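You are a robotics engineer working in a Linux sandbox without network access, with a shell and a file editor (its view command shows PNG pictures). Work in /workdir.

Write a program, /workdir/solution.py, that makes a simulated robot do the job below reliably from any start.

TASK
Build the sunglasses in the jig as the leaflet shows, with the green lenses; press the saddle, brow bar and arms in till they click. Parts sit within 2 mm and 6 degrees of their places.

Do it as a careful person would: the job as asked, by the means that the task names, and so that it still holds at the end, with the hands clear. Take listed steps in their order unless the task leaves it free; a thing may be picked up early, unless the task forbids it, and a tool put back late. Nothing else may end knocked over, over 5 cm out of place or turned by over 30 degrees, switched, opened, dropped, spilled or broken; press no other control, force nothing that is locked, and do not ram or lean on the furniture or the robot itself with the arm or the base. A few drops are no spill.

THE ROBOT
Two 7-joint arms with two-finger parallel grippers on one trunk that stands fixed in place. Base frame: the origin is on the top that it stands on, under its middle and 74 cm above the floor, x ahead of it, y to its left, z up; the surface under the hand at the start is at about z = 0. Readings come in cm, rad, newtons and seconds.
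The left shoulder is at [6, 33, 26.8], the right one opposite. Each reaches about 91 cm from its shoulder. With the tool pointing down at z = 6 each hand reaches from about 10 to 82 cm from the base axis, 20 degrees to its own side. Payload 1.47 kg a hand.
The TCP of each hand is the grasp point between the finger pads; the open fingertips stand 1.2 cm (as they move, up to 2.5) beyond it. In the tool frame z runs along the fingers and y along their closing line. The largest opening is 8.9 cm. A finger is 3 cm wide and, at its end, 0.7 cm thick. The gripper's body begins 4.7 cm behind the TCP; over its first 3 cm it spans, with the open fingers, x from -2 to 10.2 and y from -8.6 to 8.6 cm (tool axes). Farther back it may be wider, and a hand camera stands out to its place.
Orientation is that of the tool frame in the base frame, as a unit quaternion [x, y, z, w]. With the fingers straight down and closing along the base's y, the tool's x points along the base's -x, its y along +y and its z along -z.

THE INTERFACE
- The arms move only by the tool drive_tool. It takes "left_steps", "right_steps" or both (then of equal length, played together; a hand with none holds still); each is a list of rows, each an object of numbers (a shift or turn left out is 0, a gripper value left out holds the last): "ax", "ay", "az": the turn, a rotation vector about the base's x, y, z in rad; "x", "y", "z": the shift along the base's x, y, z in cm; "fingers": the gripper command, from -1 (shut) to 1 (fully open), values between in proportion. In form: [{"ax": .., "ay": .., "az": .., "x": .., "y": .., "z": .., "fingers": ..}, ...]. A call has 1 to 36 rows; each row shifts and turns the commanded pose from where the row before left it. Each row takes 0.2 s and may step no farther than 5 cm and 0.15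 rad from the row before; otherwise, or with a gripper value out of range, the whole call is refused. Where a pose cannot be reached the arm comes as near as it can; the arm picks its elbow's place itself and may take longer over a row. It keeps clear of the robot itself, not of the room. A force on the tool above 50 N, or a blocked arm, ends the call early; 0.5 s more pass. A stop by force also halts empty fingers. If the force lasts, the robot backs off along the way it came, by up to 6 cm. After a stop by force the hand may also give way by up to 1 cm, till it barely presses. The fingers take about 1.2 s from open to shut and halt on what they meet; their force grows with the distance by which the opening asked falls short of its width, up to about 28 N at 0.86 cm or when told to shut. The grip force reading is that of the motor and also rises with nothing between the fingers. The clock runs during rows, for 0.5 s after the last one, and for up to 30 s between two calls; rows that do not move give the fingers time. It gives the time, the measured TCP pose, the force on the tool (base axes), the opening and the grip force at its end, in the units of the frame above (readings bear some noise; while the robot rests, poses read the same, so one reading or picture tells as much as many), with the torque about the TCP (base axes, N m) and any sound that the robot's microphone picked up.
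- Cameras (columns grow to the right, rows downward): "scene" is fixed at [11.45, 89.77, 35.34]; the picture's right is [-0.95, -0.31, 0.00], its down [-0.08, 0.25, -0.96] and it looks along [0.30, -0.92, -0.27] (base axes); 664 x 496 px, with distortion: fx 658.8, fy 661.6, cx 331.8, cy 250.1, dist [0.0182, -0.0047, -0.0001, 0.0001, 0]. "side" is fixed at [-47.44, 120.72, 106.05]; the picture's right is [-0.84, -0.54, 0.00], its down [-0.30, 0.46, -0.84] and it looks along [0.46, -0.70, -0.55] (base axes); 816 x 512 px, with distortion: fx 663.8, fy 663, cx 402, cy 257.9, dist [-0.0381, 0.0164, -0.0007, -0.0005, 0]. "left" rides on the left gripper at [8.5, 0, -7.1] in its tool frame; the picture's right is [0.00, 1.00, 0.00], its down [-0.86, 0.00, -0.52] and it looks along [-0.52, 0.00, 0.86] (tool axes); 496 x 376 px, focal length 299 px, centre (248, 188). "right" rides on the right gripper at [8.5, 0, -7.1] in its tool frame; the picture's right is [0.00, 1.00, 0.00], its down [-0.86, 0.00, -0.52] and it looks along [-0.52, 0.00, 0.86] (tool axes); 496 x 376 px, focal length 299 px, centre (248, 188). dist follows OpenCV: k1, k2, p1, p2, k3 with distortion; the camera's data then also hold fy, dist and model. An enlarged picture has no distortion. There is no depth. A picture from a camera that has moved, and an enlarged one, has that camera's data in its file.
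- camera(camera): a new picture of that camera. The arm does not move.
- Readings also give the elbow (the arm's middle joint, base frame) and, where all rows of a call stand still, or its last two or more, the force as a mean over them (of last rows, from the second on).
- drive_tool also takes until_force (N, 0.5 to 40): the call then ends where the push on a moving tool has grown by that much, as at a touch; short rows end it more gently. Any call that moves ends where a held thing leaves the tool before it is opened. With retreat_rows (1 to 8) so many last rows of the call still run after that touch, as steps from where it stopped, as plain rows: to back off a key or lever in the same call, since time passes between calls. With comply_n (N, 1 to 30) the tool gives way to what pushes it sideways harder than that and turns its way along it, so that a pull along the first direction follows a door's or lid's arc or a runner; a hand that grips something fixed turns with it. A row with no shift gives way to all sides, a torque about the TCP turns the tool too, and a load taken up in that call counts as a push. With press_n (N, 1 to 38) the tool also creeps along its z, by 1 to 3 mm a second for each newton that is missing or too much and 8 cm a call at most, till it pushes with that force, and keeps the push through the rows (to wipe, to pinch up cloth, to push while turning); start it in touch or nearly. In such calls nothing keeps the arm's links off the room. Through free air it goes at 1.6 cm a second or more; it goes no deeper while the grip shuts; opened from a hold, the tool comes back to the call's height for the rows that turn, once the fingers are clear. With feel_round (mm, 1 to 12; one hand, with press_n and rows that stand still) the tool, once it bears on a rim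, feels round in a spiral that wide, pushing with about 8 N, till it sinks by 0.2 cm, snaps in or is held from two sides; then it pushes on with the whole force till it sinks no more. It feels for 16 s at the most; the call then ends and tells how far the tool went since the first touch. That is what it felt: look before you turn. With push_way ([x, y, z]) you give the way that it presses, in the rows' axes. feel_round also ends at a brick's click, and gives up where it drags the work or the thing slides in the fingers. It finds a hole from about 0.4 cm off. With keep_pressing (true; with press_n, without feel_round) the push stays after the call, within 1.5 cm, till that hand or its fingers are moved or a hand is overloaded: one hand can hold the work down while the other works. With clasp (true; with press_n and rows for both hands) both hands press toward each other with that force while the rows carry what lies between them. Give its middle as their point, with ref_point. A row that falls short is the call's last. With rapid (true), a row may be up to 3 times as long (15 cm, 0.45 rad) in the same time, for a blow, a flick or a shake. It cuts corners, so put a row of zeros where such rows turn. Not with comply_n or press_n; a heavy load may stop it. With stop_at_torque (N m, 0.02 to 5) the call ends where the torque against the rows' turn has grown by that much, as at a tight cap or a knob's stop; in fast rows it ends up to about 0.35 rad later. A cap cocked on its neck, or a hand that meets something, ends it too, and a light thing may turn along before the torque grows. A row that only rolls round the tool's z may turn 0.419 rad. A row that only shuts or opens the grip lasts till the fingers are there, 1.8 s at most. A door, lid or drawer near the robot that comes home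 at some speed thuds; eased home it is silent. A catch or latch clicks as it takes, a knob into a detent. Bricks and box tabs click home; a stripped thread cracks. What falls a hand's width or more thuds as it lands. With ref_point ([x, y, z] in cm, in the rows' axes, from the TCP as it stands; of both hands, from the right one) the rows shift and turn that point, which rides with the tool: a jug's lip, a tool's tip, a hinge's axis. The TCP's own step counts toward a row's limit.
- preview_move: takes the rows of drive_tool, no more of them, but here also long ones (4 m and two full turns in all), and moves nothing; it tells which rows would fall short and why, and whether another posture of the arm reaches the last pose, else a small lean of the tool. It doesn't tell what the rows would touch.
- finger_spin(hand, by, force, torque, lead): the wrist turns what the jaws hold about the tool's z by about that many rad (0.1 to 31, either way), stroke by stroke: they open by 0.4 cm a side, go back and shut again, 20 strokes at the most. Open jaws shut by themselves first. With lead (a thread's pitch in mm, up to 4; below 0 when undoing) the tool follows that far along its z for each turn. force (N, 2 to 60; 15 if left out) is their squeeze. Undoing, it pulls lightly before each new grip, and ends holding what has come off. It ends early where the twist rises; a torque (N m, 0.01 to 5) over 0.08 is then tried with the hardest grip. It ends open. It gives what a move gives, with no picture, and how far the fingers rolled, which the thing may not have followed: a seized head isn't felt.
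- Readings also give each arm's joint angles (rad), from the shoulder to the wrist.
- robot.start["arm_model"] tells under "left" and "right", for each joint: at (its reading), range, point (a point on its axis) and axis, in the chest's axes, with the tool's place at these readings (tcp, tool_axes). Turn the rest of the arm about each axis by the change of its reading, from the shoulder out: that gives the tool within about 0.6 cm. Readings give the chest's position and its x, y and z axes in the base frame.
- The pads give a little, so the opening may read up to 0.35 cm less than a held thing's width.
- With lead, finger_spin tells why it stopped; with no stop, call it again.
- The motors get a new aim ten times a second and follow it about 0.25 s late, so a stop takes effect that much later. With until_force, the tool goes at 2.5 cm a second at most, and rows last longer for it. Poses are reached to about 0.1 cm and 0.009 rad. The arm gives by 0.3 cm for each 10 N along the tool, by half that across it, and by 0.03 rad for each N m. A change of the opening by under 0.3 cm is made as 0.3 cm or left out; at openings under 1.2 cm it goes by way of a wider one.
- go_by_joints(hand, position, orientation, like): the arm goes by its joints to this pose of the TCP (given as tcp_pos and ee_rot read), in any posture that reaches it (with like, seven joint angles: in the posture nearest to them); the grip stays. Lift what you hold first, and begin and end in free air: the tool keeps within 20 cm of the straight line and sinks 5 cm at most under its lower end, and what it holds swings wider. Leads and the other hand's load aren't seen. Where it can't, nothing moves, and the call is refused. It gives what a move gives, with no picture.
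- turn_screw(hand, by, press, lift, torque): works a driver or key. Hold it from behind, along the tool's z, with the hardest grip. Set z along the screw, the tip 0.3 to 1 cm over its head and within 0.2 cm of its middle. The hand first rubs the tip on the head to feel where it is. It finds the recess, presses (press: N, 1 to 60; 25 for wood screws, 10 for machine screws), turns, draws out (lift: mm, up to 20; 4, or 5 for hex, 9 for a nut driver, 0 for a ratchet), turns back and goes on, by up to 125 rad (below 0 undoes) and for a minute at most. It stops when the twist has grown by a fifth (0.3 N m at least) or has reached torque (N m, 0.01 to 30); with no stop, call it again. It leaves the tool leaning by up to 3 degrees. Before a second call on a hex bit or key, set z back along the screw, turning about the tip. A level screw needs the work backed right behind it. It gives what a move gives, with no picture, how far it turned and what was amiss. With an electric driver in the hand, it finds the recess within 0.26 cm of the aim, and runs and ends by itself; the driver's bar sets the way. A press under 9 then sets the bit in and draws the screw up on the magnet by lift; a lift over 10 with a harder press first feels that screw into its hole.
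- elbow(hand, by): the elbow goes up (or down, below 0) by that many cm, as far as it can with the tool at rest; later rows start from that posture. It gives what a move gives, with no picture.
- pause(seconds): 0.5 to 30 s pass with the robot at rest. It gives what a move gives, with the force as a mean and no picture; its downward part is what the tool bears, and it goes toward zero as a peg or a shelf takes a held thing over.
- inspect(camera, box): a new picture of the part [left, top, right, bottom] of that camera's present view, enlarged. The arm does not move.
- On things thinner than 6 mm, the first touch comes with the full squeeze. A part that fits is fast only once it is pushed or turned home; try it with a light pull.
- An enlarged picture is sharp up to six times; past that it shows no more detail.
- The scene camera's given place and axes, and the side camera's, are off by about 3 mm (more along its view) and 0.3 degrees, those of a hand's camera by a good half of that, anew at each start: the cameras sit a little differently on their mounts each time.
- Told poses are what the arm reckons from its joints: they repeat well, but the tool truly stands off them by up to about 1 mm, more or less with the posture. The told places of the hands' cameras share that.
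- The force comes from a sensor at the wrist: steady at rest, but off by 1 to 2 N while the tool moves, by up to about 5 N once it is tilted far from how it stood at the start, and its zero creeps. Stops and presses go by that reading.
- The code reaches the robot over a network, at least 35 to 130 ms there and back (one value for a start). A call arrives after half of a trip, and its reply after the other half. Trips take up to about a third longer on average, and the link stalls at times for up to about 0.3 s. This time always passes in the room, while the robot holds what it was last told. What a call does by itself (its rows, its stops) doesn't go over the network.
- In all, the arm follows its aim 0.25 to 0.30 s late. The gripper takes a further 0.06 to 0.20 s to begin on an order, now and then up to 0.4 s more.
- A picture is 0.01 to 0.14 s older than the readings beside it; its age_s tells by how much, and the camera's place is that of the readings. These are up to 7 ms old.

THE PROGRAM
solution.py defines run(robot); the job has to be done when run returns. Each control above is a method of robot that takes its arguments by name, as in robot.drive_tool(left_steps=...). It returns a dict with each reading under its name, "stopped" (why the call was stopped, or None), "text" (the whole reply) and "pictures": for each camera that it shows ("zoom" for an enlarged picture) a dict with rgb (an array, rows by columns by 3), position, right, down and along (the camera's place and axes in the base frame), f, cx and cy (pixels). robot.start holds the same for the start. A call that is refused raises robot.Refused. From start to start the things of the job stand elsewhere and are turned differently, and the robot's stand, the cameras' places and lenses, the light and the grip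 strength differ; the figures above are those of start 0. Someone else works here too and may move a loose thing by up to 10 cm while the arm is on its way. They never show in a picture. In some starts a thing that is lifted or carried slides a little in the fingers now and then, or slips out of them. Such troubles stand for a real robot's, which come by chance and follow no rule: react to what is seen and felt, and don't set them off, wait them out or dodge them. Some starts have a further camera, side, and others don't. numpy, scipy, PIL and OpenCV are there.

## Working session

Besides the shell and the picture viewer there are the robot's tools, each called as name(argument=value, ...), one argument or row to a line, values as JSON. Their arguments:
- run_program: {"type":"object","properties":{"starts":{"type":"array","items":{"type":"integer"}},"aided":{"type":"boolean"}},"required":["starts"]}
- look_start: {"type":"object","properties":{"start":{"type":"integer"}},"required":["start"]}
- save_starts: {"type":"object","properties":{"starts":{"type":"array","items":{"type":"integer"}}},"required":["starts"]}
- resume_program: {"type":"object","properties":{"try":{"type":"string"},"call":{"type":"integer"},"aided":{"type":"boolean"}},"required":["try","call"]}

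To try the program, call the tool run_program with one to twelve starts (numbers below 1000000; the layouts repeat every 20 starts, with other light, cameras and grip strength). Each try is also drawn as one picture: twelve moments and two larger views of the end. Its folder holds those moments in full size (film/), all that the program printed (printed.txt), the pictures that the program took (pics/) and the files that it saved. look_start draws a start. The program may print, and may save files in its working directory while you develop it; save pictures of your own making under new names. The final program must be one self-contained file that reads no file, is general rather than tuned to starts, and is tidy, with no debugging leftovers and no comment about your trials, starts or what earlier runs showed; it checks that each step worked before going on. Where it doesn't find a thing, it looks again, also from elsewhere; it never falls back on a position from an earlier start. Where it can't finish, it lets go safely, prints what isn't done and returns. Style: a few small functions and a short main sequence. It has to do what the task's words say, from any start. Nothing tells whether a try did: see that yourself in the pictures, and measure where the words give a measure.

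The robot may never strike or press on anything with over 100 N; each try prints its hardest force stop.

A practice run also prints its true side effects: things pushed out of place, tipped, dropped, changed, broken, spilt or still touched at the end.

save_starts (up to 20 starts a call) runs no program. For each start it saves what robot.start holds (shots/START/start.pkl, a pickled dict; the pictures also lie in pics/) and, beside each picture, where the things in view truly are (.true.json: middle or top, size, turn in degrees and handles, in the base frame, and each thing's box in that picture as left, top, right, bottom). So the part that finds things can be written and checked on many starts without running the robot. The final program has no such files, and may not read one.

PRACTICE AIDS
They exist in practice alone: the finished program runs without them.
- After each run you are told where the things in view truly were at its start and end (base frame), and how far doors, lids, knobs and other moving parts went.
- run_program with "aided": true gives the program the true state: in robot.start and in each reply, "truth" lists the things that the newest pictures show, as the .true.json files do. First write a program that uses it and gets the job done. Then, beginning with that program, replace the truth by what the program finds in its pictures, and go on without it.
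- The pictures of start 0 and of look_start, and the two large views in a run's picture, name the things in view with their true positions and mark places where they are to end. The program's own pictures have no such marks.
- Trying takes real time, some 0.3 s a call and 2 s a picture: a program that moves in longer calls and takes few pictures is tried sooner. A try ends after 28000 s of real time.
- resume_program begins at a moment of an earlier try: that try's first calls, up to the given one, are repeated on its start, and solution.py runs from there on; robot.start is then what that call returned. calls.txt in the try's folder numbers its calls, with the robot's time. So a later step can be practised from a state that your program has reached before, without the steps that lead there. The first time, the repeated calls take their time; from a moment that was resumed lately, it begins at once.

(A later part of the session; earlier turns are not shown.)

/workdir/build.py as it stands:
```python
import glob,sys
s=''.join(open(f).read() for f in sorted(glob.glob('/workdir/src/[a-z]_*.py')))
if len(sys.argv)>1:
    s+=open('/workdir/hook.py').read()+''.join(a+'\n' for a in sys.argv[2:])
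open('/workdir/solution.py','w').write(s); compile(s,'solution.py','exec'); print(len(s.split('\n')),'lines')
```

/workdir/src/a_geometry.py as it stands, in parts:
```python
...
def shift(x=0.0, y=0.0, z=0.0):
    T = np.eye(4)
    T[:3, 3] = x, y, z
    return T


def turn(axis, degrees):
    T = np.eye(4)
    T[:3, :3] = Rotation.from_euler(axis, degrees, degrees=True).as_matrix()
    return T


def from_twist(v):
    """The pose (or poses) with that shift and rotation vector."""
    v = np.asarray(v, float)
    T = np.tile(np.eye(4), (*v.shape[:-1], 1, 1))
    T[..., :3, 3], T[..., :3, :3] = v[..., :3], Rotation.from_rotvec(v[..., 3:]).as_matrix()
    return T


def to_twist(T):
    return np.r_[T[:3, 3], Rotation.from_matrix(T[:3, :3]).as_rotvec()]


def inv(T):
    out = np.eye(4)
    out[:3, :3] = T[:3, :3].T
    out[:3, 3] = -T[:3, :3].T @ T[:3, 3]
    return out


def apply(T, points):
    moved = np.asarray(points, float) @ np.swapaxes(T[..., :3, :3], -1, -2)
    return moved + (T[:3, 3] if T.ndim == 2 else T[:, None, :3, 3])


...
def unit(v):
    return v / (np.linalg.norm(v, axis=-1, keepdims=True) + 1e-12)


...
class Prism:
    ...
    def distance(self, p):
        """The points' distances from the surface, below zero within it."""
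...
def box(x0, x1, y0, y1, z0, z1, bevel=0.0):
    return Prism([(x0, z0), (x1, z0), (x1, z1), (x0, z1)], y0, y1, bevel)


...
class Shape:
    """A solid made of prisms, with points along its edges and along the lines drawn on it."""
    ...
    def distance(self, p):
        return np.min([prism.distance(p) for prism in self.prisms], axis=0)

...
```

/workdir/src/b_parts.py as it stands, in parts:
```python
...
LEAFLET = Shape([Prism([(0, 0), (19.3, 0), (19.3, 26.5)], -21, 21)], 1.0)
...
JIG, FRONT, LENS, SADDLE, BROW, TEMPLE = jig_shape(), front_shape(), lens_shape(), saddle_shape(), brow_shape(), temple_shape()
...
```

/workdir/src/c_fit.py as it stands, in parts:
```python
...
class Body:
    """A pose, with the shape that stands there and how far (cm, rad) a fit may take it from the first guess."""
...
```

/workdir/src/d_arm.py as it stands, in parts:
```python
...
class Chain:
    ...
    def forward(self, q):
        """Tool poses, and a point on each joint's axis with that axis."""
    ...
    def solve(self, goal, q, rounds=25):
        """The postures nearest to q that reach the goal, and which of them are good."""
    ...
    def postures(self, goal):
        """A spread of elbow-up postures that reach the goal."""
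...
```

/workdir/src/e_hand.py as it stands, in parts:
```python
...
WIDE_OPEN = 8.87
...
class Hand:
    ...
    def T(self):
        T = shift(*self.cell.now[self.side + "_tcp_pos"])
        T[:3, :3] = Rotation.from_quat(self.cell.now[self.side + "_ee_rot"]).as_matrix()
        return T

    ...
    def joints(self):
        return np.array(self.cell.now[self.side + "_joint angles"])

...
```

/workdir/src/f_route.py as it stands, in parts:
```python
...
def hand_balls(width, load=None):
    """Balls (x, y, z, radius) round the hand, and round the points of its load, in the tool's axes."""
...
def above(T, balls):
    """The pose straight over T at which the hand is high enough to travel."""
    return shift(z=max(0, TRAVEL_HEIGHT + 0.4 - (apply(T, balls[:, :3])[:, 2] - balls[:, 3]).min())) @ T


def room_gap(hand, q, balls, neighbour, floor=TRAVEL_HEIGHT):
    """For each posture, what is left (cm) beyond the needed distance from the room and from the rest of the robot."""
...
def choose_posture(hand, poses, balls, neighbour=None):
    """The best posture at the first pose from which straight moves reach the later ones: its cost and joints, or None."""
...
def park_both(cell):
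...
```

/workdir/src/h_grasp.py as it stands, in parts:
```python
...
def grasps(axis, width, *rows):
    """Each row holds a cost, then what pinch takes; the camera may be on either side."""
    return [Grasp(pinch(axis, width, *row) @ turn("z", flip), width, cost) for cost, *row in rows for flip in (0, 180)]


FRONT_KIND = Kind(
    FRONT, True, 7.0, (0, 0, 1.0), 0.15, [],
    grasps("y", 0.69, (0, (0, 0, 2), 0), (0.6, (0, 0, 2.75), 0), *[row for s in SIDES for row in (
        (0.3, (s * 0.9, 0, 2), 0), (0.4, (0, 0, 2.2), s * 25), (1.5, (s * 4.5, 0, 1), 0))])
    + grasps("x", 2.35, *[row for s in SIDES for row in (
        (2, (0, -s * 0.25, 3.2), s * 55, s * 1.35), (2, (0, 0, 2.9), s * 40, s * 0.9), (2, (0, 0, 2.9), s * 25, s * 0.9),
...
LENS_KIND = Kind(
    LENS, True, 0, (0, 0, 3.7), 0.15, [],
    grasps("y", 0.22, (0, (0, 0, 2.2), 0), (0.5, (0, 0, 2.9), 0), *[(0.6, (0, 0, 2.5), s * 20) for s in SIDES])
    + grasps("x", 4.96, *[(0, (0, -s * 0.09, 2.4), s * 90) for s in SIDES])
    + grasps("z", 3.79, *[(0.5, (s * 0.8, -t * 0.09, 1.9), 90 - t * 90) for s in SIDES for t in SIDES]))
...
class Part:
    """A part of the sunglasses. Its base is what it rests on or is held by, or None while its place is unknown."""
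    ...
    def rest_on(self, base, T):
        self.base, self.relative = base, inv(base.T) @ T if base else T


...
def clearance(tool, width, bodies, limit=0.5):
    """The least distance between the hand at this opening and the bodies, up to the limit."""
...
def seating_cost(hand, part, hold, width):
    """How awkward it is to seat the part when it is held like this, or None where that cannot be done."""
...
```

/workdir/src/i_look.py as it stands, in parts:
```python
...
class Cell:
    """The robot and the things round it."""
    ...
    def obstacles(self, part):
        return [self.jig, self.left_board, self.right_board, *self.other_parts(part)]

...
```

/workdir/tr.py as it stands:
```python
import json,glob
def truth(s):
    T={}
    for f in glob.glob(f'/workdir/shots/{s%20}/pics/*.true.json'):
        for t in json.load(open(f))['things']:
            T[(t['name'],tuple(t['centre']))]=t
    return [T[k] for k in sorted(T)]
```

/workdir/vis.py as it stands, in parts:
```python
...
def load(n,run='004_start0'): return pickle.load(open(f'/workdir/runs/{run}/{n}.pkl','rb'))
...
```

View /workdir/runs/022_start0/film.png

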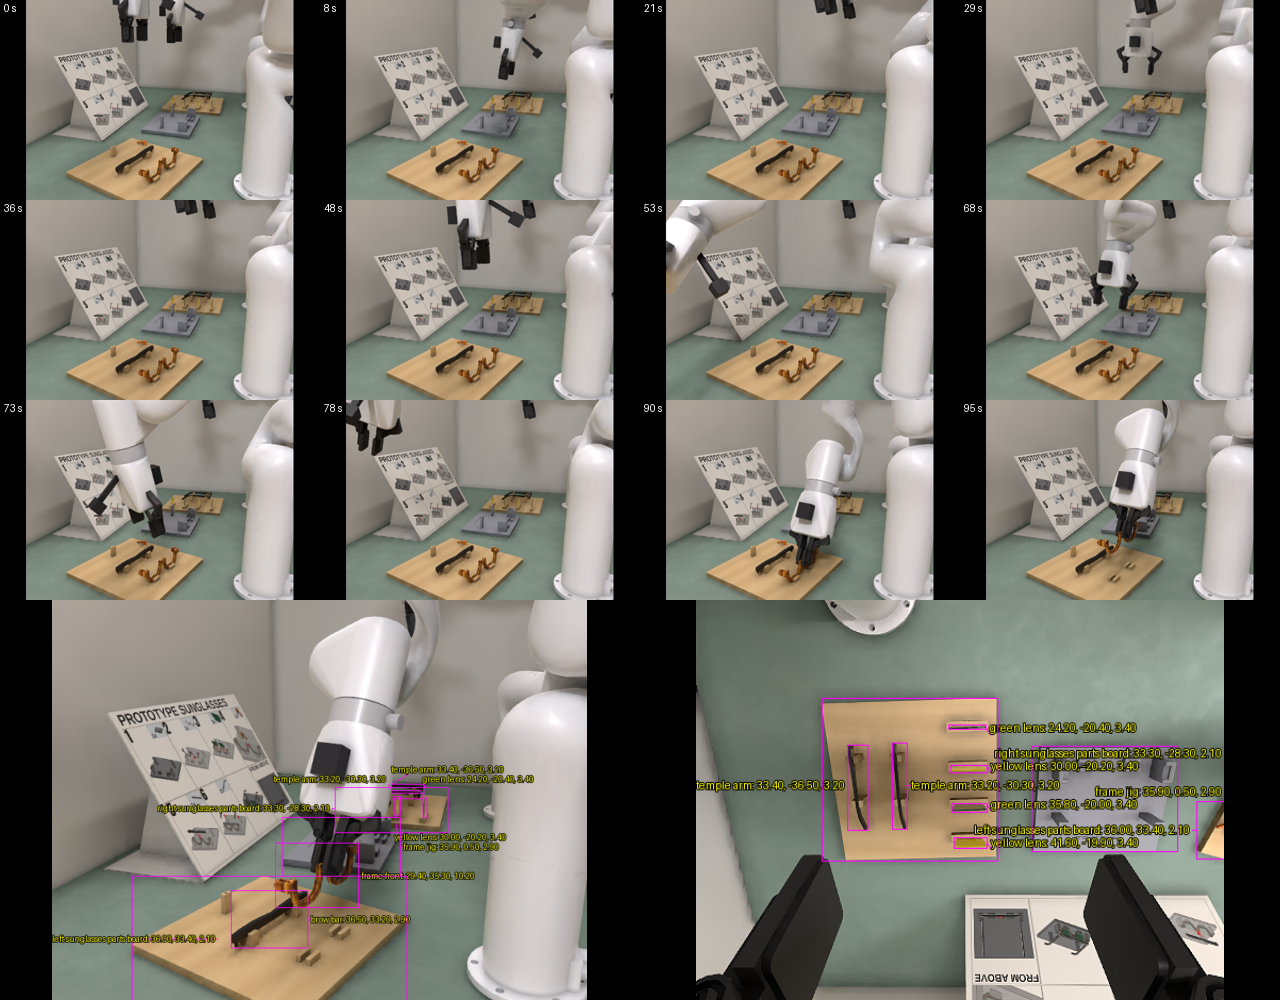

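```bash
cd /workdir && python build.py dev "
def run(robot):
    cell=Cell(robot); _load(cell,'/workdir/runs/022_start0/state39.pkl'); L,R=cell.hands; L.aim=L.T
    print(L.joints,L.chain.range.T,tw(L.T),L.T[:3,:3],R.joints)
    r=robot.preview_move(left_steps=[dict(z=5.0)]*2+[dict(x=5.0)]); print(r['text'])
    for dq in np.eye(7)*0.15:
        for s in 1,-1:
            q=L.joints+s*dq; T=L.chain.forward(q)[0][0]
            if T[2,3]<L.T[2,3]-1: continue
            q0,T0=L.joints,L.T
            try: L.jump(T,q); print('ok',s*dq); L.jump(T0,q0)
            except robot.Refused: print('no',s*dq)
    for n in 'side','scene': cv2.imwrite(n+'.png',robot.camera(camera=n)['pictures'][n]['rgb'][...,::-1])
"
```

```text
1605 lines
```

resume_program(
  try="022_start0",
  call=53,
)

```text
start 0: the program ran to its end; ended at 118 s after 25 calls; force stops 0; side effects: frame front is still touched; picture: runs/023_start0/film.png
truly, at the start (base frame, cm): frame front middle [29.3, 35.3, 3.1], turned -106.0 degrees; green lens middle [24.2, -20.4, 3.4], turned -88.0 degrees; green lens middle [35.8, -20.0, 3.4], turned -88.0 degrees; nose saddle middle [39.6, 21.0, 1.5], turned -125.0 degrees; brow bar middle [36.5, 33.2, 2.9], turned -106.0 degrees; temple arm middle [33.2, -30.3, 3.2], turned -88.0 degrees; temple arm middle [33.4, -36.5, 3.2], turned -88.0 degrees; yellow lens middle [41.6, -19.9, 3.4], turned -88.0 degrees; yellow lens middle [30.0, -20.2, 3.4], turned -88.0 degrees; frame jig middle [35.9, 0.5, 2.9], turned -90.0 degrees; left sunglasses parts board middle [36.0, 33.4, 2.1], turned -106.0 degrees; sunglasses leaflet middle [62.9, 0.5, 13.3], turned -90.0 degrees; right sunglasses parts board middle [33.3, -28.3, 2.1], turned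 -88.0 degrees
truly, at the end (base frame, cm): frame front middle [29.9, 35.3, 10.4], turned -106.0 degrees; green lens middle [24.2, -20.4, 3.4], turned -88.0 degrees; green lens middle [35.8, -20.0, 3.4], turned -88.0 degrees; nose saddle middle [39.6, 21.0, 1.5], turned -125.0 degrees; brow bar middle [36.5, 33.2, 2.9], turned -106.0 degrees; temple arm middle [33.2, -30.3, 3.2], turned -88.0 degrees; temple arm middle [33.4, -36.5, 3.2], turned -88.0 degrees; left sunglasses parts board middle [36.0, 33.4, 2.1], turned -106.0 degrees; yellow lens middle [30.0, -20.2, 3.4], turned -88.0 degrees; frame jig middle [35.9, 0.5, 2.9], turned -90.0 degrees; yellow lens middle [41.6, -19.9, 3.4], turned -88.0 degrees; right sunglasses parts board middle [33.3, -28.3, 2.1], turned -88.0 degrees
[ 0.34 -0.11  0.19  2.63  2.58 -0.82  2.26] [[-3.05 -2.02 -3.05 -0.05 -3.05 -1.66 -3.05]
 [ 3.05  2.06  3.05  3.16  3.05  3.11  3.05]] [ 28.59  34.44  12.77 -95.88 126.43  21.13] [[-0.24 -0.96  0.12]
 [-0.87  0.27  0.41]
 [-0.42 -0.   -0.91]] [ 0.56 -0.58 -0.09  2.05  0.06  1.88 -2.64]
every row is in reach
ok [0.15 0.   0.   0.   0.   0.   0.  ]
ok [-0.15 -0.   -0.   -0.   -0.   -0.   -0.  ]
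ok [-0.   -0.15 -0.   -0.   -0.   -0.   -0.  ]
ok [0.   0.   0.15 0.   0.   0.   0.  ]
ok [-0.   -0.   -0.15 -0.   -0.   -0.   -0.  ]
ok [-0.   -0.   -0.   -0.15 -0.   -0.   -0.  ]
ok [0.   0.   0.   0.   0.15 0.   0.  ]
ok [-0.   -0.   -0.   -0.   -0.15 -0.   -0.  ]
ok [-0.   -0.   -0.   -0.   -0.   -0.15 -0.  ]
ok [0.   0.   0.   0.   0.   0.   0.15]
ok [-0.   -0.   -0.   -0.   -0.   -0.   -0.15]
```

```bash
cd /workdir && cat > off.py <<'EOF'
"""offline planner harness: kinematic robot, true poses"""
import glob,pickle,time,sys,types
for f in sorted(glob.glob('/workdir/src/[a-z]_*.py')): exec(compile(open(f).read(),f,'exec'))
from tr import truth
np.set_printoptions(precision=2,suppress=True,linewidth=200)
def tw(T):
    v=to_twist(T); return np.r_[v[:3],np.degrees(v[3:])]
def pose(t): return shift(*t['centre'][:2])@turn('z',t['yaw'])
class Refused(Exception): pass
class Fake:
    Refused=Refused
    def __init__(s,n):
        s.start=pickle.load(open(f'/workdir/shots/{n%20}/start.pkl','rb')); s.start.pop('pictures'); s.now=dict(s.start); s.jumps=0
    def put(s,side,T,q):
        s.now=dict(s.now); s.now[side+'_tcp_pos']=T[:3,3]; s.now[side+'_ee_rot']=Rotation.from_matrix(T[:3,:3]).as_quat(); s.now[side+'_joint angles']=q
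    def go_by_joints(s,hand,position,orientation,like):
        T=shift(*position); T[:3,:3]=Rotation.from_quat(orientation).as_matrix(); s.put(hand,T,np.array(like)); s.jumps+=1; return s.now
    def drive_tool(s,**a):
        side='left' if 'left_steps' in a else 'right'; h=s.cell.hands[side=='right']; T=h.T; q=h.joints
        for r in a[side+'_steps']:
            p=T[:3,3]+[r['x'],r['y'],r['z']]; T=from_twist([0,0,0,r['ax'],r['ay'],r['az']])@T; T[:3,3]=p
            q,ok=h.chain.solve(T,q); q=q[0]
            if not ok[0]: print('   !! unreachable row',side)
            if 'fingers' in r: s.now=dict(s.now); s.now[side+'_width']=max((r['fingers']+1)*WIDE_OPEN/2,getattr(s,'hold',{}).get(side,0))
        s.put(side,T,q); return s.now
def world(n):
    r=Fake(n); c=Cell(r); r.cell=c; r.hold={}; T={t['name']:t for t in truth(n)}
    c.jig.T=pose(T['frame jig']); c.left_board.T=pose(T['left sunglasses parts board']); c.right_board.T=pose(T['right sunglasses parts board'])
    c.leaflet=Body(LEAFLET,pose(T['sunglasses leaflet'])@turn('z',90)@shift(-9.65)); c.right_wall=c.jig.T[1,3]-59.5; c.far_wall=c.jig.T[0,3]+38
    c.brow.rest_on(c.left_board,c.left_board.T@shift(0,.5,2.6))
    for t,x in zip(c.temples,(8.2,2)): t.rest_on(c.right_board,c.right_board.T@shift(x,-6.48,3.6)@turn('z',90))
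    c.spares=[Part('spare',LENS_KIND,None,None) for _ in 'ab']
    for p,y in zip(c.lenses+c.spares,(-8.85,2.75,-3.05,8.55)): p.rest_on(c.right_board,c.right_board.T@shift(-8.17,y,1.5))
    for p in c.front,c.saddle:
        t=T[p.name]; R=turn('z',t['yaw'])
        if p is c.saddle: R=R@turn('x',{15:90,16:0}.get(n%20,-t['tilt']))@(turn('y',110) if n%20==16 else np.eye(4))
        else: R=R@turn('x',{12:93,17:-69}.get(n%20,0))
        P=shift(*t['centre'])@R@shift(*-p.shape.middle); P=shift(z=t['foot_top_z'][0]*0+max(0,(1.2 if t['centre'][2]>1.45 and n%20 not in(3,12,17) or p is c.saddle and n%20 in (0,3,12,17) else 0)-apply(P,p.shape.points)[:,2].min()))@P
        p.rest_on(c.table,P)
    return c
EOF
cat > t_p.py <<'EOF'
from off import *
c=world(0); park_both(c); p=c.front
for i,g in enumerate(p.kind.grasps[:16]):
    for h in c.hands[:1]:
        tool=p.T@g.T; op=g.width+1.4; ready=tool@shift(z=-2); b=hand_balls(op)
        print(i,h.side,'clear %.2f %.2f'%(clearance(tool,op,c.obstacles(p)),clearance(tool,op,[p])),choose_posture(h,[above(ready,b),ready,tool],b),seating_cost(h,p,inv(g.T),g.width))
g=p.kind.grasps[1]; T=p.T@g.T; h=c.hands[0]; q=h.chain.postures(T); print(np.c_[q,room_gap(h,q,hand_balls(2),None,-9)])
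print(c.hands[0].joints,c.hands[1].joints)
EOF
python t_p.py
```

```text
0 left clear 0.50 0.50 (np.float64(1.259138354930973), array([ 0.82, -1.18, -1.03,  2.94, -0.97,  1.3 ,  1.93])) 0.0004182356124049935
1 left clear 0.50 0.50 (np.float64(1.2584414668132773), array([ 0.82, -1.18, -1.03,  2.94, -0.97,  1.3 , -1.21])) 0.0004407632796307847
2 left clear 0.50 0.50 (np.float64(1.2357394165844595), array([ 0.82, -1.18, -1.03,  2.94, -0.97,  1.3 ,  1.93])) 0.00038135589065251273
3 left clear 0.50 0.50 (np.float64(1.2350502468867561), array([ 0.82, -1.18, -1.03,  2.94, -0.97,  1.3 , -1.21])) 0.0004041473020226949
4 left clear 0.50 0.50 (np.float64(1.29972344142562), array([ 0.84, -1.2 , -1.02,  2.95, -0.97,  1.31,  1.96])) 0.00046386059898604335
5 left clear 0.50 0.50 (np.float64(1.2990475605073133), array([ 0.84, -1.2 , -1.02,  2.95, -0.97,  1.31, -1.18])) 0.00048540524604496755
6 left clear 0.50 0.50 (np.float64(0.02291312889329946), array([ 0.54, -0.04,  0.06,  2.66,  2.53, -0.77, -0.76])) 0.14574257992818315
7 left clear 0.50 0.50 (np.float64(0.022440373627269448), array([ 0.54, -0.04,  0.06,  2.66,  2.53, -0.77,  2.38])) 0.01628328622715074
8 left clear 0.11 0.30 (np.float64(1.4500102191343855), array([ 0.97, -1.24, -1.  ,  2.98, -0.96,  1.34,  2.12])) 0.0006965108840897294
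9 left clear 0.11 0.30 (np.float64(1.4494347156078227), array([ 0.97, -1.24, -1.  ,  2.98, -0.96,  1.34, -1.03])) 0.0007145349665905076
10 left clear 0.50 0.50 (np.float64(1.2151204031471758), array([ 0.79, -1.17, -1.03,  2.93, -0.97,  1.28,  1.89])) 0.0003709396265186182
11 left clear 0.50 0.50 (np.float64(1.2144048515414148), array([ 0.79, -1.17, -1.03,  2.93, -0.97,  1.28, -1.25])) 0.000394471723755041
12 left clear 0.50 0.50 (np.float64(0.3525406805312222), array([-0.41, -0.37, -0.04,  2.79,  0.35,  1.05,  0.62])) 0.47159201381481564
13 left clear 0.50 0.50 (np.float64(0.3517355329009058), array([-0.41, -0.37, -0.04,  2.79,  0.35,  1.05, -2.53])) 0.471620533839384
14 left clear 0.11 0.30 (np.float64(1.0395615838822776), array([-0.27, -0.61, -0.  ,  2.96, -0.  ,  0.79,  1.02])) 0.00021711304651970132
15 left clear 0.11 0.30 (np.float64(1.0387673517319462), array([-0.27, -0.61, -0.  ,  2.96, -0.  ,  0.79, -2.12])) 0.0002446162197340396
[[ 0.76 -0.88 -1.15  3.   -1.05  0.95 -1.25  5.14]
 [ 0.31 -0.56 -0.58  3.06 -0.52  0.63 -1.62  3.05]
 [-0.35 -0.52  0.35  3.07  0.31  0.59 -2.16  0.67]
 [ 0.84 -1.04 -1.24  2.98 -1.16  1.1  -1.18  5.82]
 [ 0.56 -0.68 -0.9   3.03 -0.8   0.75 -1.42  3.96]
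 [ 0.21 -0.54 -0.45  3.07 -0.4   0.6  -1.7   2.78]
 [ 0.6  -0.71 -0.95  3.02 -0.85  0.78 -1.39  4.17]
 [ 0.17 -0.53 -0.39  3.07 -0.35  0.6  -1.73  2.71]
 [-0.32 -0.52  0.3   3.07  0.27  0.58 -2.13  0.79]
 [ 0.41 -0.6  -0.72  3.05 -0.64  0.67 -1.54  3.38]
 [ 0.36 -0.58 -0.65  3.05 -0.58  0.65 -1.58  3.2 ]
 [ 0.01 -0.51 -0.16  3.08 -0.15  0.57 -1.86  2.47]
 [ 0.27 -0.55 -0.53  3.06 -0.47  0.62 -1.65  2.94]
 [-0.46 -0.54  0.49  3.07  0.44  0.61 -2.24  0.34]
 [-0.26 -0.51  0.22  3.08  0.19  0.58 -2.08  1.04]
 [ 0.36 -0.58 -0.65  3.05 -0.58  0.65 -1.58  3.2 ]
 [-0.37 -0.53  0.38  3.07  0.34  0.59 -2.18  0.59]
 [-0.79 -0.69  0.93  3.03  0.83  0.77 -2.51  0.06]
 [-0.28 -0.52  0.24  3.08  0.22  0.58 -2.1   0.96]
 [-0.57 -0.58  0.65  3.05  0.58  0.65 -2.33  0.11]
 [-0.69 -0.63  0.81  3.04  0.72  0.7  -2.43  0.02]
 [-0.88 -0.77  1.03  3.01  0.93  0.84 -2.58  0.2 ]
 [-0.56 -0.57  0.63  3.06  0.56  0.64 -2.33  0.13]
 [-0.97 -0.88  1.14  3.    1.04  0.94 -2.66  0.48]
 [-0.44 -0.54  0.47  3.07  0.42  0.61 -2.23  0.38]
 [-0.77 -0.68  0.9   3.03  0.8   0.75 -2.49  0.04]
 [-1.07 -1.06  1.25  2.98  1.17  1.12 -2.75 -2.46]]
[ 0.85 -0.61 -0.27  2.05 -0.02  1.87 -2.51] [ 0.52 -0.58 -0.07  2.05  0.07  1.87 -2.66]
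```

```bash
cd /workdir && python build.py dev "
def run(robot):
    cell=Cell(robot); _load(cell,'/workdir/runs/022_start0/state39.pkl'); L,R=cell.hands; L.aim=L.T
    cell.front.rest_on(L,L.T@inv(FRONT_KIND.grasps[7].T))
    goal = viewpoint([36, 21, 0], 51, 0, 72); q=choose_posture(L,[goal],present_balls(L),other_arm(L))[1]; print(q)
    q0,T0=L.joints,L.T
    for stops in itertools.islice(routes(L,q),3):
        e=(stops+[q])[0]; print('route',np.array(stops))
        for s in 1,.8,.6,.4,.2:
            qq=q0+s*(e-q0); T=L.chain.forward(qq)[0][0]
            try: L.jump(T,qq); print('ok',s,qq,L.joints,T[:3,3]); L.jump(T0,q0); break
            except robot.Refused: print('no',s,qq,T[:3,3],tilt_of(T))
"
```

```text
1604 lines
```

resume_program(
  try="022_start0",
  call=53,
)

```text
start 0: the program ran to its end; ended at 105 s after 15 calls; force stops 0; side effects: frame front is still touched; picture: runs/024_start0/film.png
truly, at the start (base frame, cm): frame front middle [29.3, 35.3, 3.1], turned -106.0 degrees; green lens middle [24.2, -20.4, 3.4], turned -88.0 degrees; green lens middle [35.8, -20.0, 3.4], turned -88.0 degrees; nose saddle middle [39.6, 21.0, 1.5], turned -125.0 degrees; brow bar middle [36.5, 33.2, 2.9], turned -106.0 degrees; temple arm middle [33.2, -30.3, 3.2], turned -88.0 degrees; temple arm middle [33.4, -36.5, 3.2], turned -88.0 degrees; yellow lens middle [41.6, -19.9, 3.4], turned -88.0 degrees; yellow lens middle [30.0, -20.2, 3.4], turned -88.0 degrees; frame jig middle [35.9, 0.5, 2.9], turned -90.0 degrees; left sunglasses parts board middle [36.0, 33.4, 2.1], turned -106.0 degrees; sunglasses leaflet middle [62.9, 0.5, 13.3], turned -90.0 degrees; right sunglasses parts board middle [33.3, -28.3, 2.1],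 turned -88.0 degrees
truly, at the end (base frame, cm): frame front middle [29.4, 35.3, 10.2], turned -106.0 degrees; green lens middle [24.2, -20.4, 3.4], turned -88.0 degrees; green lens middle [35.8, -20.0, 3.4], turned -88.0 degrees; brow bar middle [36.5, 33.2, 2.9], turned -106.0 degrees; temple arm middle [33.2, -30.3, 3.2], turned -88.0 degrees; temple arm middle [33.4, -36.5, 3.2], turned -88.0 degrees; left sunglasses parts board middle [36.0, 33.4, 2.1], turned -106.0 degrees; yellow lens middle [30.0, -20.2, 3.4], turned -88.0 degrees; frame jig middle [35.9, 0.5, 2.9], turned -90.0 degrees; yellow lens middle [41.6, -19.9, 3.4], turned -88.0 degrees; right sunglasses parts board middle [33.3, -28.3, 2.1], turned -88.0 degrees
[ 0.52 -0.58 -0.07  2.05  0.07  1.87 -2.66]
route [[ 0.56 -0.24 -0.02  2.21  0.81  0.6   1.91]]
   93/   3 #0  REFUSED go_by_joints it found no way there; nothing moved
no 1 [ 0.56 -0.24 -0.02  2.21  0.81  0.6   1.91] [48.82  0.67 35.63] 47.04950785300596
   93/   3 #0  REFUSED go_by_joints it found no way there; nothing moved
no 0.8 [ 0.52 -0.21  0.02  2.29  1.16  0.32  1.98] [52.96  4.29 33.63] 54.848299742875895
   93/   4 #0  REFUSED go_by_joints it found no way there; nothing moved
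no 0.6 [ 0.47 -0.19  0.07  2.38  1.52  0.03  2.05] [54.58 11.9  28.71] 54.19124735721644
ok 0.4 [ 0.43 -0.16  0.11  2.46  1.87 -0.25  2.12] [ 0.32 -0.16  0.21  2.46  1.9  -0.24  2.1 ] [51.18 21.29 21.93]
route [[ 0.14 -0.11  0.16  2.16  0.98  0.59  1.72]]
   97/  12 #2  REFUSED go_by_joints it found no way there; nothing moved
no 1 [ 0.14 -0.11  0.16  2.16  0.98  0.59  1.72] [57.51 10.44 32.22] 47.975952193727444
   97/  13 #2  REFUSED go_by_joints it found no way there; nothing moved
no 0.8 [ 0.18 -0.11  0.17  2.26  1.3   0.31  1.83] [59.06 13.46 30.2 ] 53.6139988233933
   97/  13 #2  REFUSED go_by_joints it found no way there; nothing moved
no 0.6 [ 0.22 -0.11  0.17  2.35  1.62  0.03  1.94] [57.56 19.13 25.72] 51.6528478709022
ok 0.4 [ 0.26 -0.11  0.18  2.45  1.94 -0.25  2.04] [ 0.28 -0.11  0.16  2.45  1.92 -0.26  2.06] [51.78 25.65 19.91]
route [[ 0.26 -0.41 -0.12  2.31  0.77  0.81  1.36]
 [ 0.24 -0.45  0.25  2.13  0.65  1.15 -0.95]]
  101/  21 #4  REFUSED go_by_joints it found no way there; nothing moved
no 1 [ 0.26 -0.41 -0.12  2.31  0.77  0.81  1.36] [50.71 17.9  36.12] 45.97010849848913
  101/  21 #4  REFUSED go_by_joints it found no way there; nothing moved
no 0.8 [ 0.28 -0.35 -0.06  2.38  1.13  0.48  1.54] [54.82 17.81 34.92] 55.8146581189711
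  101/  21 #4  REFUSED go_by_joints it found no way there; nothing moved
no 0.6 [ 0.3  -0.29  0.    2.44  1.49  0.16  1.72] [55.9  21.57 30.23] 56.39024084525915
ok 0.4 [ 0.31 -0.23  0.06  2.51  1.85 -0.17  1.9 ] [ 0.3  -0.23  0.07  2.51  1.82 -0.17  1.94] [51.98 27.05 22.97]
```

```bash
cd /workdir && python build.py dev "
def run(robot):
    cell=Cell(robot); _load(cell,'/workdir/runs/022_start0/state39.pkl'); L,R=cell.hands; L.aim=L.T
    q0,T0=L.joints,L.T; print(q0)
    for qq in np.array([[0.26,-0.41,-0.12,2.31,0.77,0.81,1.36],[0.3,-0.29,0,2.44,1.49,0.16,1.72],[0.3,-0.29,0,2.44,1.49,-0.4,1.72],[0.3,-0.29,0,2.44,2.5,0.16,2.2],[0.3,-0.29,0,2.44,2.5,0.5,2.2],[0.3,-0.29,0,2.44,1.49,-.8,2.2],[0.3,-0.29,0,2.44,2.5,-.8,0],[0.3,-0.8,0,2.1,2.5,-.8,2.2],[-.6,-0.29,0,2.44,2.5,-.8,2.2]]):
        T=L.chain.forward(qq)[0][0]
        try: L.jump(T,qq); print('ok',qq,L.joints,T[:3,3],tilt_of(T)); L.jump(T0,q0)
        except robot.Refused: print('no',qq,T[:3,3],tilt_of(T))
"
```

```text
1600 lines
```

resume_program(
  try="022_start0",
  call=53,
)

```text
start 0: the program ran to its end; ended at 125 s after 15 calls; force stops 0; side effects: frame front is still touched; picture: runs/025_start0/film.png
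truly, at the start (base frame, cm): frame front middle [29.3, 35.3, 3.1], turned -106.0 degrees; green lens middle [24.2, -20.4, 3.4], turned -88.0 degrees; green lens middle [35.8, -20.0, 3.4], turned -88.0 degrees; nose saddle middle [39.6, 21.0, 1.5], turned -125.0 degrees; brow bar middle [36.5, 33.2, 2.9], turned -106.0 degrees; temple arm middle [33.2, -30.3, 3.2], turned -88.0 degrees; temple arm middle [33.4, -36.5, 3.2], turned -88.0 degrees; yellow lens middle [41.6, -19.9, 3.4], turned -88.0 degrees; yellow lens middle [30.0, -20.2, 3.4], turned -88.0 degrees; frame jig middle [35.9, 0.5, 2.9], turned -90.0 degrees; left sunglasses parts board middle [36.0, 33.4, 2.1], turned -106.0 degrees; sunglasses leaflet middle [62.9, 0.5, 13.3], turned -90.0 degrees; right sunglasses parts board middle [33.3, -28.3, 2.1], turned -88.0 degrees
truly, at the end (base frame, cm): frame front middle [29.4, 35.3, 10.2], turned -106.0 degrees; green lens middle [24.2, -20.4, 3.4], turned -88.0 degrees; green lens middle [35.8, -20.0, 3.4], turned -88.0 degrees; brow bar middle [36.5, 33.2, 2.9], turned -106.0 degrees; temple arm middle [33.2, -30.3, 3.2], turned -88.0 degrees; temple arm middle [33.4, -36.5, 3.2], turned -88.0 degrees; left sunglasses parts board middle [36.0, 33.4, 2.1], turned -106.0 degrees; yellow lens middle [30.0, -20.2, 3.4], turned -88.0 degrees; frame jig middle [35.9, 0.5, 2.9], turned -90.0 degrees; yellow lens middle [41.6, -19.9, 3.4], turned -88.0 degrees; right sunglasses parts board middle [33.3, -28.3, 2.1], turned -88.0 degrees
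[ 0.34 -0.11  0.19  2.63  2.58 -0.82  2.26]
   93/   2 #0  REFUSED go_by_joints it found no way there; nothing moved
no [ 0.26 -0.41 -0.12  2.31  0.77  0.81  1.36] [50.69 17.81 36.46] 46.26182874231599
   93/   2 #0  REFUSED go_by_joints it found no way there; nothing moved
no [ 0.3  -0.29  0.    2.44  1.49  0.16  1.72] [55.89 21.29 30.37] 56.55175543138685
ok [ 0.3  -0.29  0.    2.44  1.49 -0.4   1.72] [ 0.28 -0.29  0.01  2.44  1.49 -0.4   1.72] [55.64 34.97 34.43] 61.45158208665719
ok [ 0.3  -0.29  0.    2.44  2.5   0.16  2.2 ] [ 0.3  -0.29  0.    2.44  2.49  0.15  2.21] [53.82 20.44 27.73] 64.30123461587097
  104/  24 #4  REFUSED go_by_joints it found no way there; nothing moved
no [ 0.3  -0.29  0.    2.44  2.5   0.5   2.2 ] [55.72 14.38 33.74] 80.85093107026697
ok [ 0.3  -0.29  0.    2.44  1.49 -0.8   2.2 ] [ 0.27 -0.29  0.03  2.44  1.49 -0.8   2.21] [51.37 42.96 39.25] 70.55323817007515
ok [ 0.3  -0.29  0.    2.44  2.5  -0.8   0.  ] [ 0.31 -0.29 -0.    2.44  2.49 -0.8   0.02] [38.05 37.49 22.28] 30.41997701284646
ok [ 0.3 -0.8  0.   2.1  2.5 -0.8  2.2] [ 0.29 -0.8   0.01  2.1   2.51 -0.79  2.19] [38.55 37.34 53.  ] 68.43858664466535
ok [-0.6  -0.29  0.    2.44  2.5  -0.8   2.2 ] [-0.58 -0.29 -0.02  2.44  2.5  -0.81  2.2 ] [22.41 60.9  22.28] 30.419893113559148
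```

resume_program(
  try="022_start0",
  call=47,
)

```text
start 0: the program ran to its end; ended at 127 s after 18 calls; force stops 0; side effects: none; picture: runs/026_start0/film.png
truly, at the start (base frame, cm): frame front middle [29.3, 35.3, 3.1], turned -106.0 degrees; green lens middle [24.2, -20.4, 3.4], turned -88.0 degrees; green lens middle [35.8, -20.0, 3.4], turned -88.0 degrees; nose saddle middle [39.6, 21.0, 1.5], turned -125.0 degrees; brow bar middle [36.5, 33.2, 2.9], turned -106.0 degrees; temple arm middle [33.2, -30.3, 3.2], turned -88.0 degrees; temple arm middle [33.4, -36.5, 3.2], turned -88.0 degrees; yellow lens middle [41.6, -19.9, 3.4], turned -88.0 degrees; yellow lens middle [30.0, -20.2, 3.4], turned -88.0 degrees; frame jig middle [35.9, 0.5, 2.9], turned -90.0 degrees; left sunglasses parts board middle [36.0, 33.4, 2.1], turned -106.0 degrees; sunglasses leaflet middle [62.9, 0.5, 13.3], turned -90.0 degrees; right sunglasses parts board middle [33.3, -28.3, 2.1], turned -88.0 degrees
truly, at the end (base frame, cm): frame front middle [29.3, 35.3, 3.1], turned -106.0 degrees; green lens middle [24.2, -20.4, 3.4], turned -88.0 degrees; green lens middle [35.8, -20.0, 3.4], turned -88.0 degrees; nose saddle middle [39.6, 21.0, 1.5], turned -125.0 degrees; brow bar middle [36.5, 33.2, 2.9], turned -106.0 degrees; temple arm middle [33.2, -30.3, 3.2], turned -88.0 degrees; temple arm middle [33.4, -36.5, 3.2], turned -88.0 degrees; left sunglasses parts board middle [36.0, 33.4, 2.1], turned -106.0 degrees; frame jig middle [35.9, 0.5, 2.9], turned -90.0 degrees; yellow lens middle [30.0, -20.2, 3.4], turned -88.0 degrees; yellow lens middle [41.6, -19.9, 3.4], turned -88.0 degrees; right sunglasses parts board middle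 [33.3, -28.3, 2.1], turned -88.0 degrees
[ 0.37 -0.04  0.22  2.65  2.54 -0.77  2.38]
ok [ 0.26 -0.41 -0.12  2.31  0.77  0.81  1.36] [ 0.25 -0.41 -0.11  2.31  0.78  0.81  1.35] [50.69 17.81 36.46] 46.26182874231599
ok [ 0.3  -0.29  0.    2.44  1.49  0.16  1.72] [ 0.32 -0.29 -0.02  2.44  1.49  0.15  1.72] [55.89 21.29 30.37] 56.55175543138685
ok [ 0.3  -0.29  0.    2.44  1.49 -0.4   1.72] [ 0.27 -0.29  0.02  2.44  1.5  -0.39  1.71] [55.64 34.97 34.43] 61.45158208665719
ok [ 0.3  -0.29  0.    2.44  2.5   0.16  2.2 ] [ 0.27 -0.29  0.04  2.44  2.46  0.16  2.25] [53.82 20.44 27.73] 64.30123461587097
ok [ 0.3  -0.29  0.    2.44  2.5   0.5   2.2 ] [ 0.29 -0.29  0.01  2.44  2.49  0.5   2.21] [55.72 14.38 33.74] 80.85093107026697
ok [ 0.3  -0.29  0.    2.44  1.49 -0.8   2.2 ] [ 0.27 -0.29  0.03  2.44  1.5  -0.79  2.2 ] [51.37 42.96 39.25] 70.55323817007515
ok [ 0.3  -0.29  0.    2.44  2.5  -0.8   0.  ] [ 0.3  -0.29  0.    2.44  2.49 -0.8   0.02] [38.05 37.49 22.28] 30.41997701284646
ok [ 0.3 -0.8  0.   2.1  2.5 -0.8  2.2] [ 0.29 -0.8   0.    2.1   2.52 -0.79  2.18] [38.55 37.34 53.  ] 68.43858664466535
ok [-0.6  -0.29  0.    2.44  2.5  -0.8   2.2 ] [-0.59 -0.29 -0.01  2.44  2.5  -0.8   2.21] [22.41 60.9  22.28] 30.419893113559148
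```

```bash
cd /workdir && cat > t_p.py <<'EOF'
from off import *
c=world(0); L=c.hands[0]; q0=np.array([0.34,-0.11,0.19,2.63,2.58,-0.82,2.26]); rel=inv(FRONT_KIND.grasps[7].T)
C=[(0,[0.26,-0.41,-0.12,2.31,0.77,0.81,1.36]),(0,[0.3,-0.29,0,2.44,1.49,0.16,1.72]),(1,[0.3,-0.29,0,2.44,1.49,-0.4,1.72]),(1,[0.3,-0.29,0,2.44,2.5,0.16,2.2]),(0,[0.3,-0.29,0,2.44,2.5,0.5,2.2]),(1,[0.3,-0.29,0,2.44,1.49,-.8,2.2]),(1,[0.3,-0.29,0,2.44,2.5,-.8,0]),(1,[0.3,-0.8,0,2.1,2.5,-.8,2.2]),(1,[-.6,-0.29,0,2.44,2.5,-.8,2.2]),
(0,[0.47,-0.19,0.07,2.38,1.52,0.03,2.05]),(1,[0.43,-0.16,0.11,2.46,1.87,-0.25,2.12]),(0,[0.22,-0.11,0.17,2.35,1.62,0.03,1.94]),(1,[0.26,-0.11,0.18,2.45,1.94,-0.25,2.04]),(1,[0.31,-0.23,0.06,2.51,1.85,-0.17,1.9])]
for ok,q in sorted(C):
    s=np.linspace(0,1,6)[:,None]; T=L.chain.forward(q0+s*(np.array(q)-q0))[0]; P=T@rel
    print(ok,'load tilt',np.degrees(np.arccos(P[:,2,2])).round(),'tool turn',np.degrees(np.linalg.norm(to_twist(T[-1]@inv(T[0]))[3:])).round(),'z turn',np.degrees(np.arccos(T[-1,:3,2]@T[0,:3,2])).round(),T[-1,:3,3])
EOF
python t_p.py
```

```text
0 load tilt [ 0.  9. 17. 23. 28. 30.] tool turn 83.0 z turn 59.0 [57.63 19.26 25.67]
0 load tilt [ 0. 16. 27. 32. 32. 27.] tool turn 156.0 z turn 65.0 [50.69 17.81 36.46]
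0 load tilt [ 0. 10. 19. 25. 30. 32.] tool turn 99.0 z turn 65.0 [55.89 21.29 30.37]
0 load tilt [ 0. 18. 35. 52. 68. 84.] tool turn 90.0 z turn 89.0 [55.72 14.38 33.74]
0 load tilt [ 0. 10. 19. 26. 31. 33.] tool turn 92.0 z turn 65.0 [54.55 11.92 28.91]
1 load tilt [ 0.  4.  8. 13. 17. 21.] tool turn 61.0 z turn 10.0 [22.41 60.9  22.28]
1 load tilt [ 0.  6. 12. 17. 21. 25.] tool turn 57.0 z turn 44.0 [51.62 25.61 19.61]
1 load tilt [ 0. 14. 28. 42. 56. 70.] tool turn 70.0 z turn 60.0 [38.55 37.34 53.  ]
1 load tilt [ 0.  9. 17. 27. 36. 46.] tool turn 58.0 z turn 53.0 [51.37 42.96 39.25]
1 load tilt [ 0.  7. 14. 22. 29. 37.] tool turn 81.0 z turn 54.0 [55.64 34.97 34.43]
1 load tilt [ 0.  6. 13. 20. 27. 36.] tool turn 113.0 z turn 16.0 [38.05 37.49 22.28]
1 load tilt [ 0. 14. 28. 41. 55. 68.] tool turn 71.0 z turn 70.0 [53.82 20.44 27.73]
1 load tilt [ 0.  7. 13. 19. 23. 27.] tool turn 66.0 z turn 49.0 [51.9  27.36 22.8 ]
1 load tilt [ 0.  7. 14. 19. 24. 28.] tool turn 63.0 z turn 49.0 [51.27 21.04 22.07]
```

```bash
cd /workdir && cat >> t_p.py <<'EOF'
print()
for ok,q in sorted(C):
    s=np.linspace(0,1,41)[:,None]; T=L.chain.forward(q0+s*(np.array(q)-q0))[0]; p=T[:,:3,3]; d=unit(p[-1]-p[0]); r=p-p[0]
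    H=apply(T@rel,FRONT.points); 
    box_=Shape([box(0,19.3,-21,21,0,26.5)],2)
    print(ok,'stray %.1f'%np.linalg.norm(r-(r@d)[:,None]*d,axis=1).max(),'low %.1f'%H[...,2].min(),'leaf %.1f box %.1f'%tuple(S.distance(apply(inv(c.leaflet.T),H.reshape(-1,3))).min() for S in (LEAFLET,box_)),'maxx %.1f'%H[...,0].max(),'len %.1f'%np.linalg.norm(p[-1]-p[0]),np.array(q))
EOF
python t_p.py | tail -14
```

```text
0 stray 4.7 low 8.4 leaf 4.8 box -4.1 maxx 65.9 len 35.2 [ 0.22 -0.11  0.17  2.35  1.62  0.03  1.94]
0 stray 11.0 low 8.4 leaf 8.4 box -1.0 maxx 63.6 len 36.4 [ 0.26 -0.41 -0.12  2.31  0.77  0.81  1.36]
0 stray 5.8 low 8.4 leaf 8.4 box -1.2 maxx 63.6 len 35.0 [ 0.3  -0.29  0.    2.44  1.49  0.16  1.72]
0 stray 8.0 low 6.9 leaf 7.5 box -4.5 maxx 63.8 len 39.7 [ 0.3  -0.29  0.    2.44  2.5   0.5   2.2 ]
0 stray 6.5 low 8.4 leaf 7.6 box -4.4 maxx 62.7 len 37.9 [ 0.47 -0.19  0.07  2.38  1.52  0.03  2.05]
1 stray 4.3 low 8.4 leaf 27.7 box 24.7 maxx 33.1 len 28.8 [-0.6  -0.29  0.    2.44  2.5  -0.8   2.2 ]
1 stray 2.3 low 8.4 leaf 7.9 box 2.5 maxx 60.0 len 25.6 [ 0.26 -0.11  0.18  2.45  1.94 -0.25  2.04]
1 stray 7.5 low 8.4 leaf 24.6 box 13.3 maxx 45.8 len 41.5 [ 0.3 -0.8  0.   2.1  2.5 -0.8  2.2]
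1 stray 3.6 low 8.4 leaf 25.1 box 17.1 maxx 57.5 len 35.9 [ 0.3  -0.29  0.    2.44  1.49 -0.8   2.2 ]
1 stray 3.9 low 8.4 leaf 18.5 box 12.3 maxx 63.5 len 34.6 [ 0.3  -0.29  0.    2.44  1.49 -0.4   1.72]
1 stray 1.0 low 8.4 leaf 21.4 box 14.7 maxx 45.2 len 13.7 [ 0.3  -0.29  0.    2.44  2.5  -0.8   0.  ]
1 stray 5.2 low 7.5 leaf 8.4 box -1.7 maxx 61.1 len 32.5 [ 0.3  -0.29  0.    2.44  2.5   0.16  2.2 ]
1 stray 2.9 low 8.4 leaf 9.9 box 4.2 maxx 60.3 len 26.3 [ 0.31 -0.23  0.06  2.51  1.85 -0.17  1.9 ]
1 stray 3.2 low 8.4 leaf 7.6 box -1.1 maxx 59.7 len 27.9 [ 0.43 -0.16  0.11  2.46  1.87 -0.25  2.12]
```

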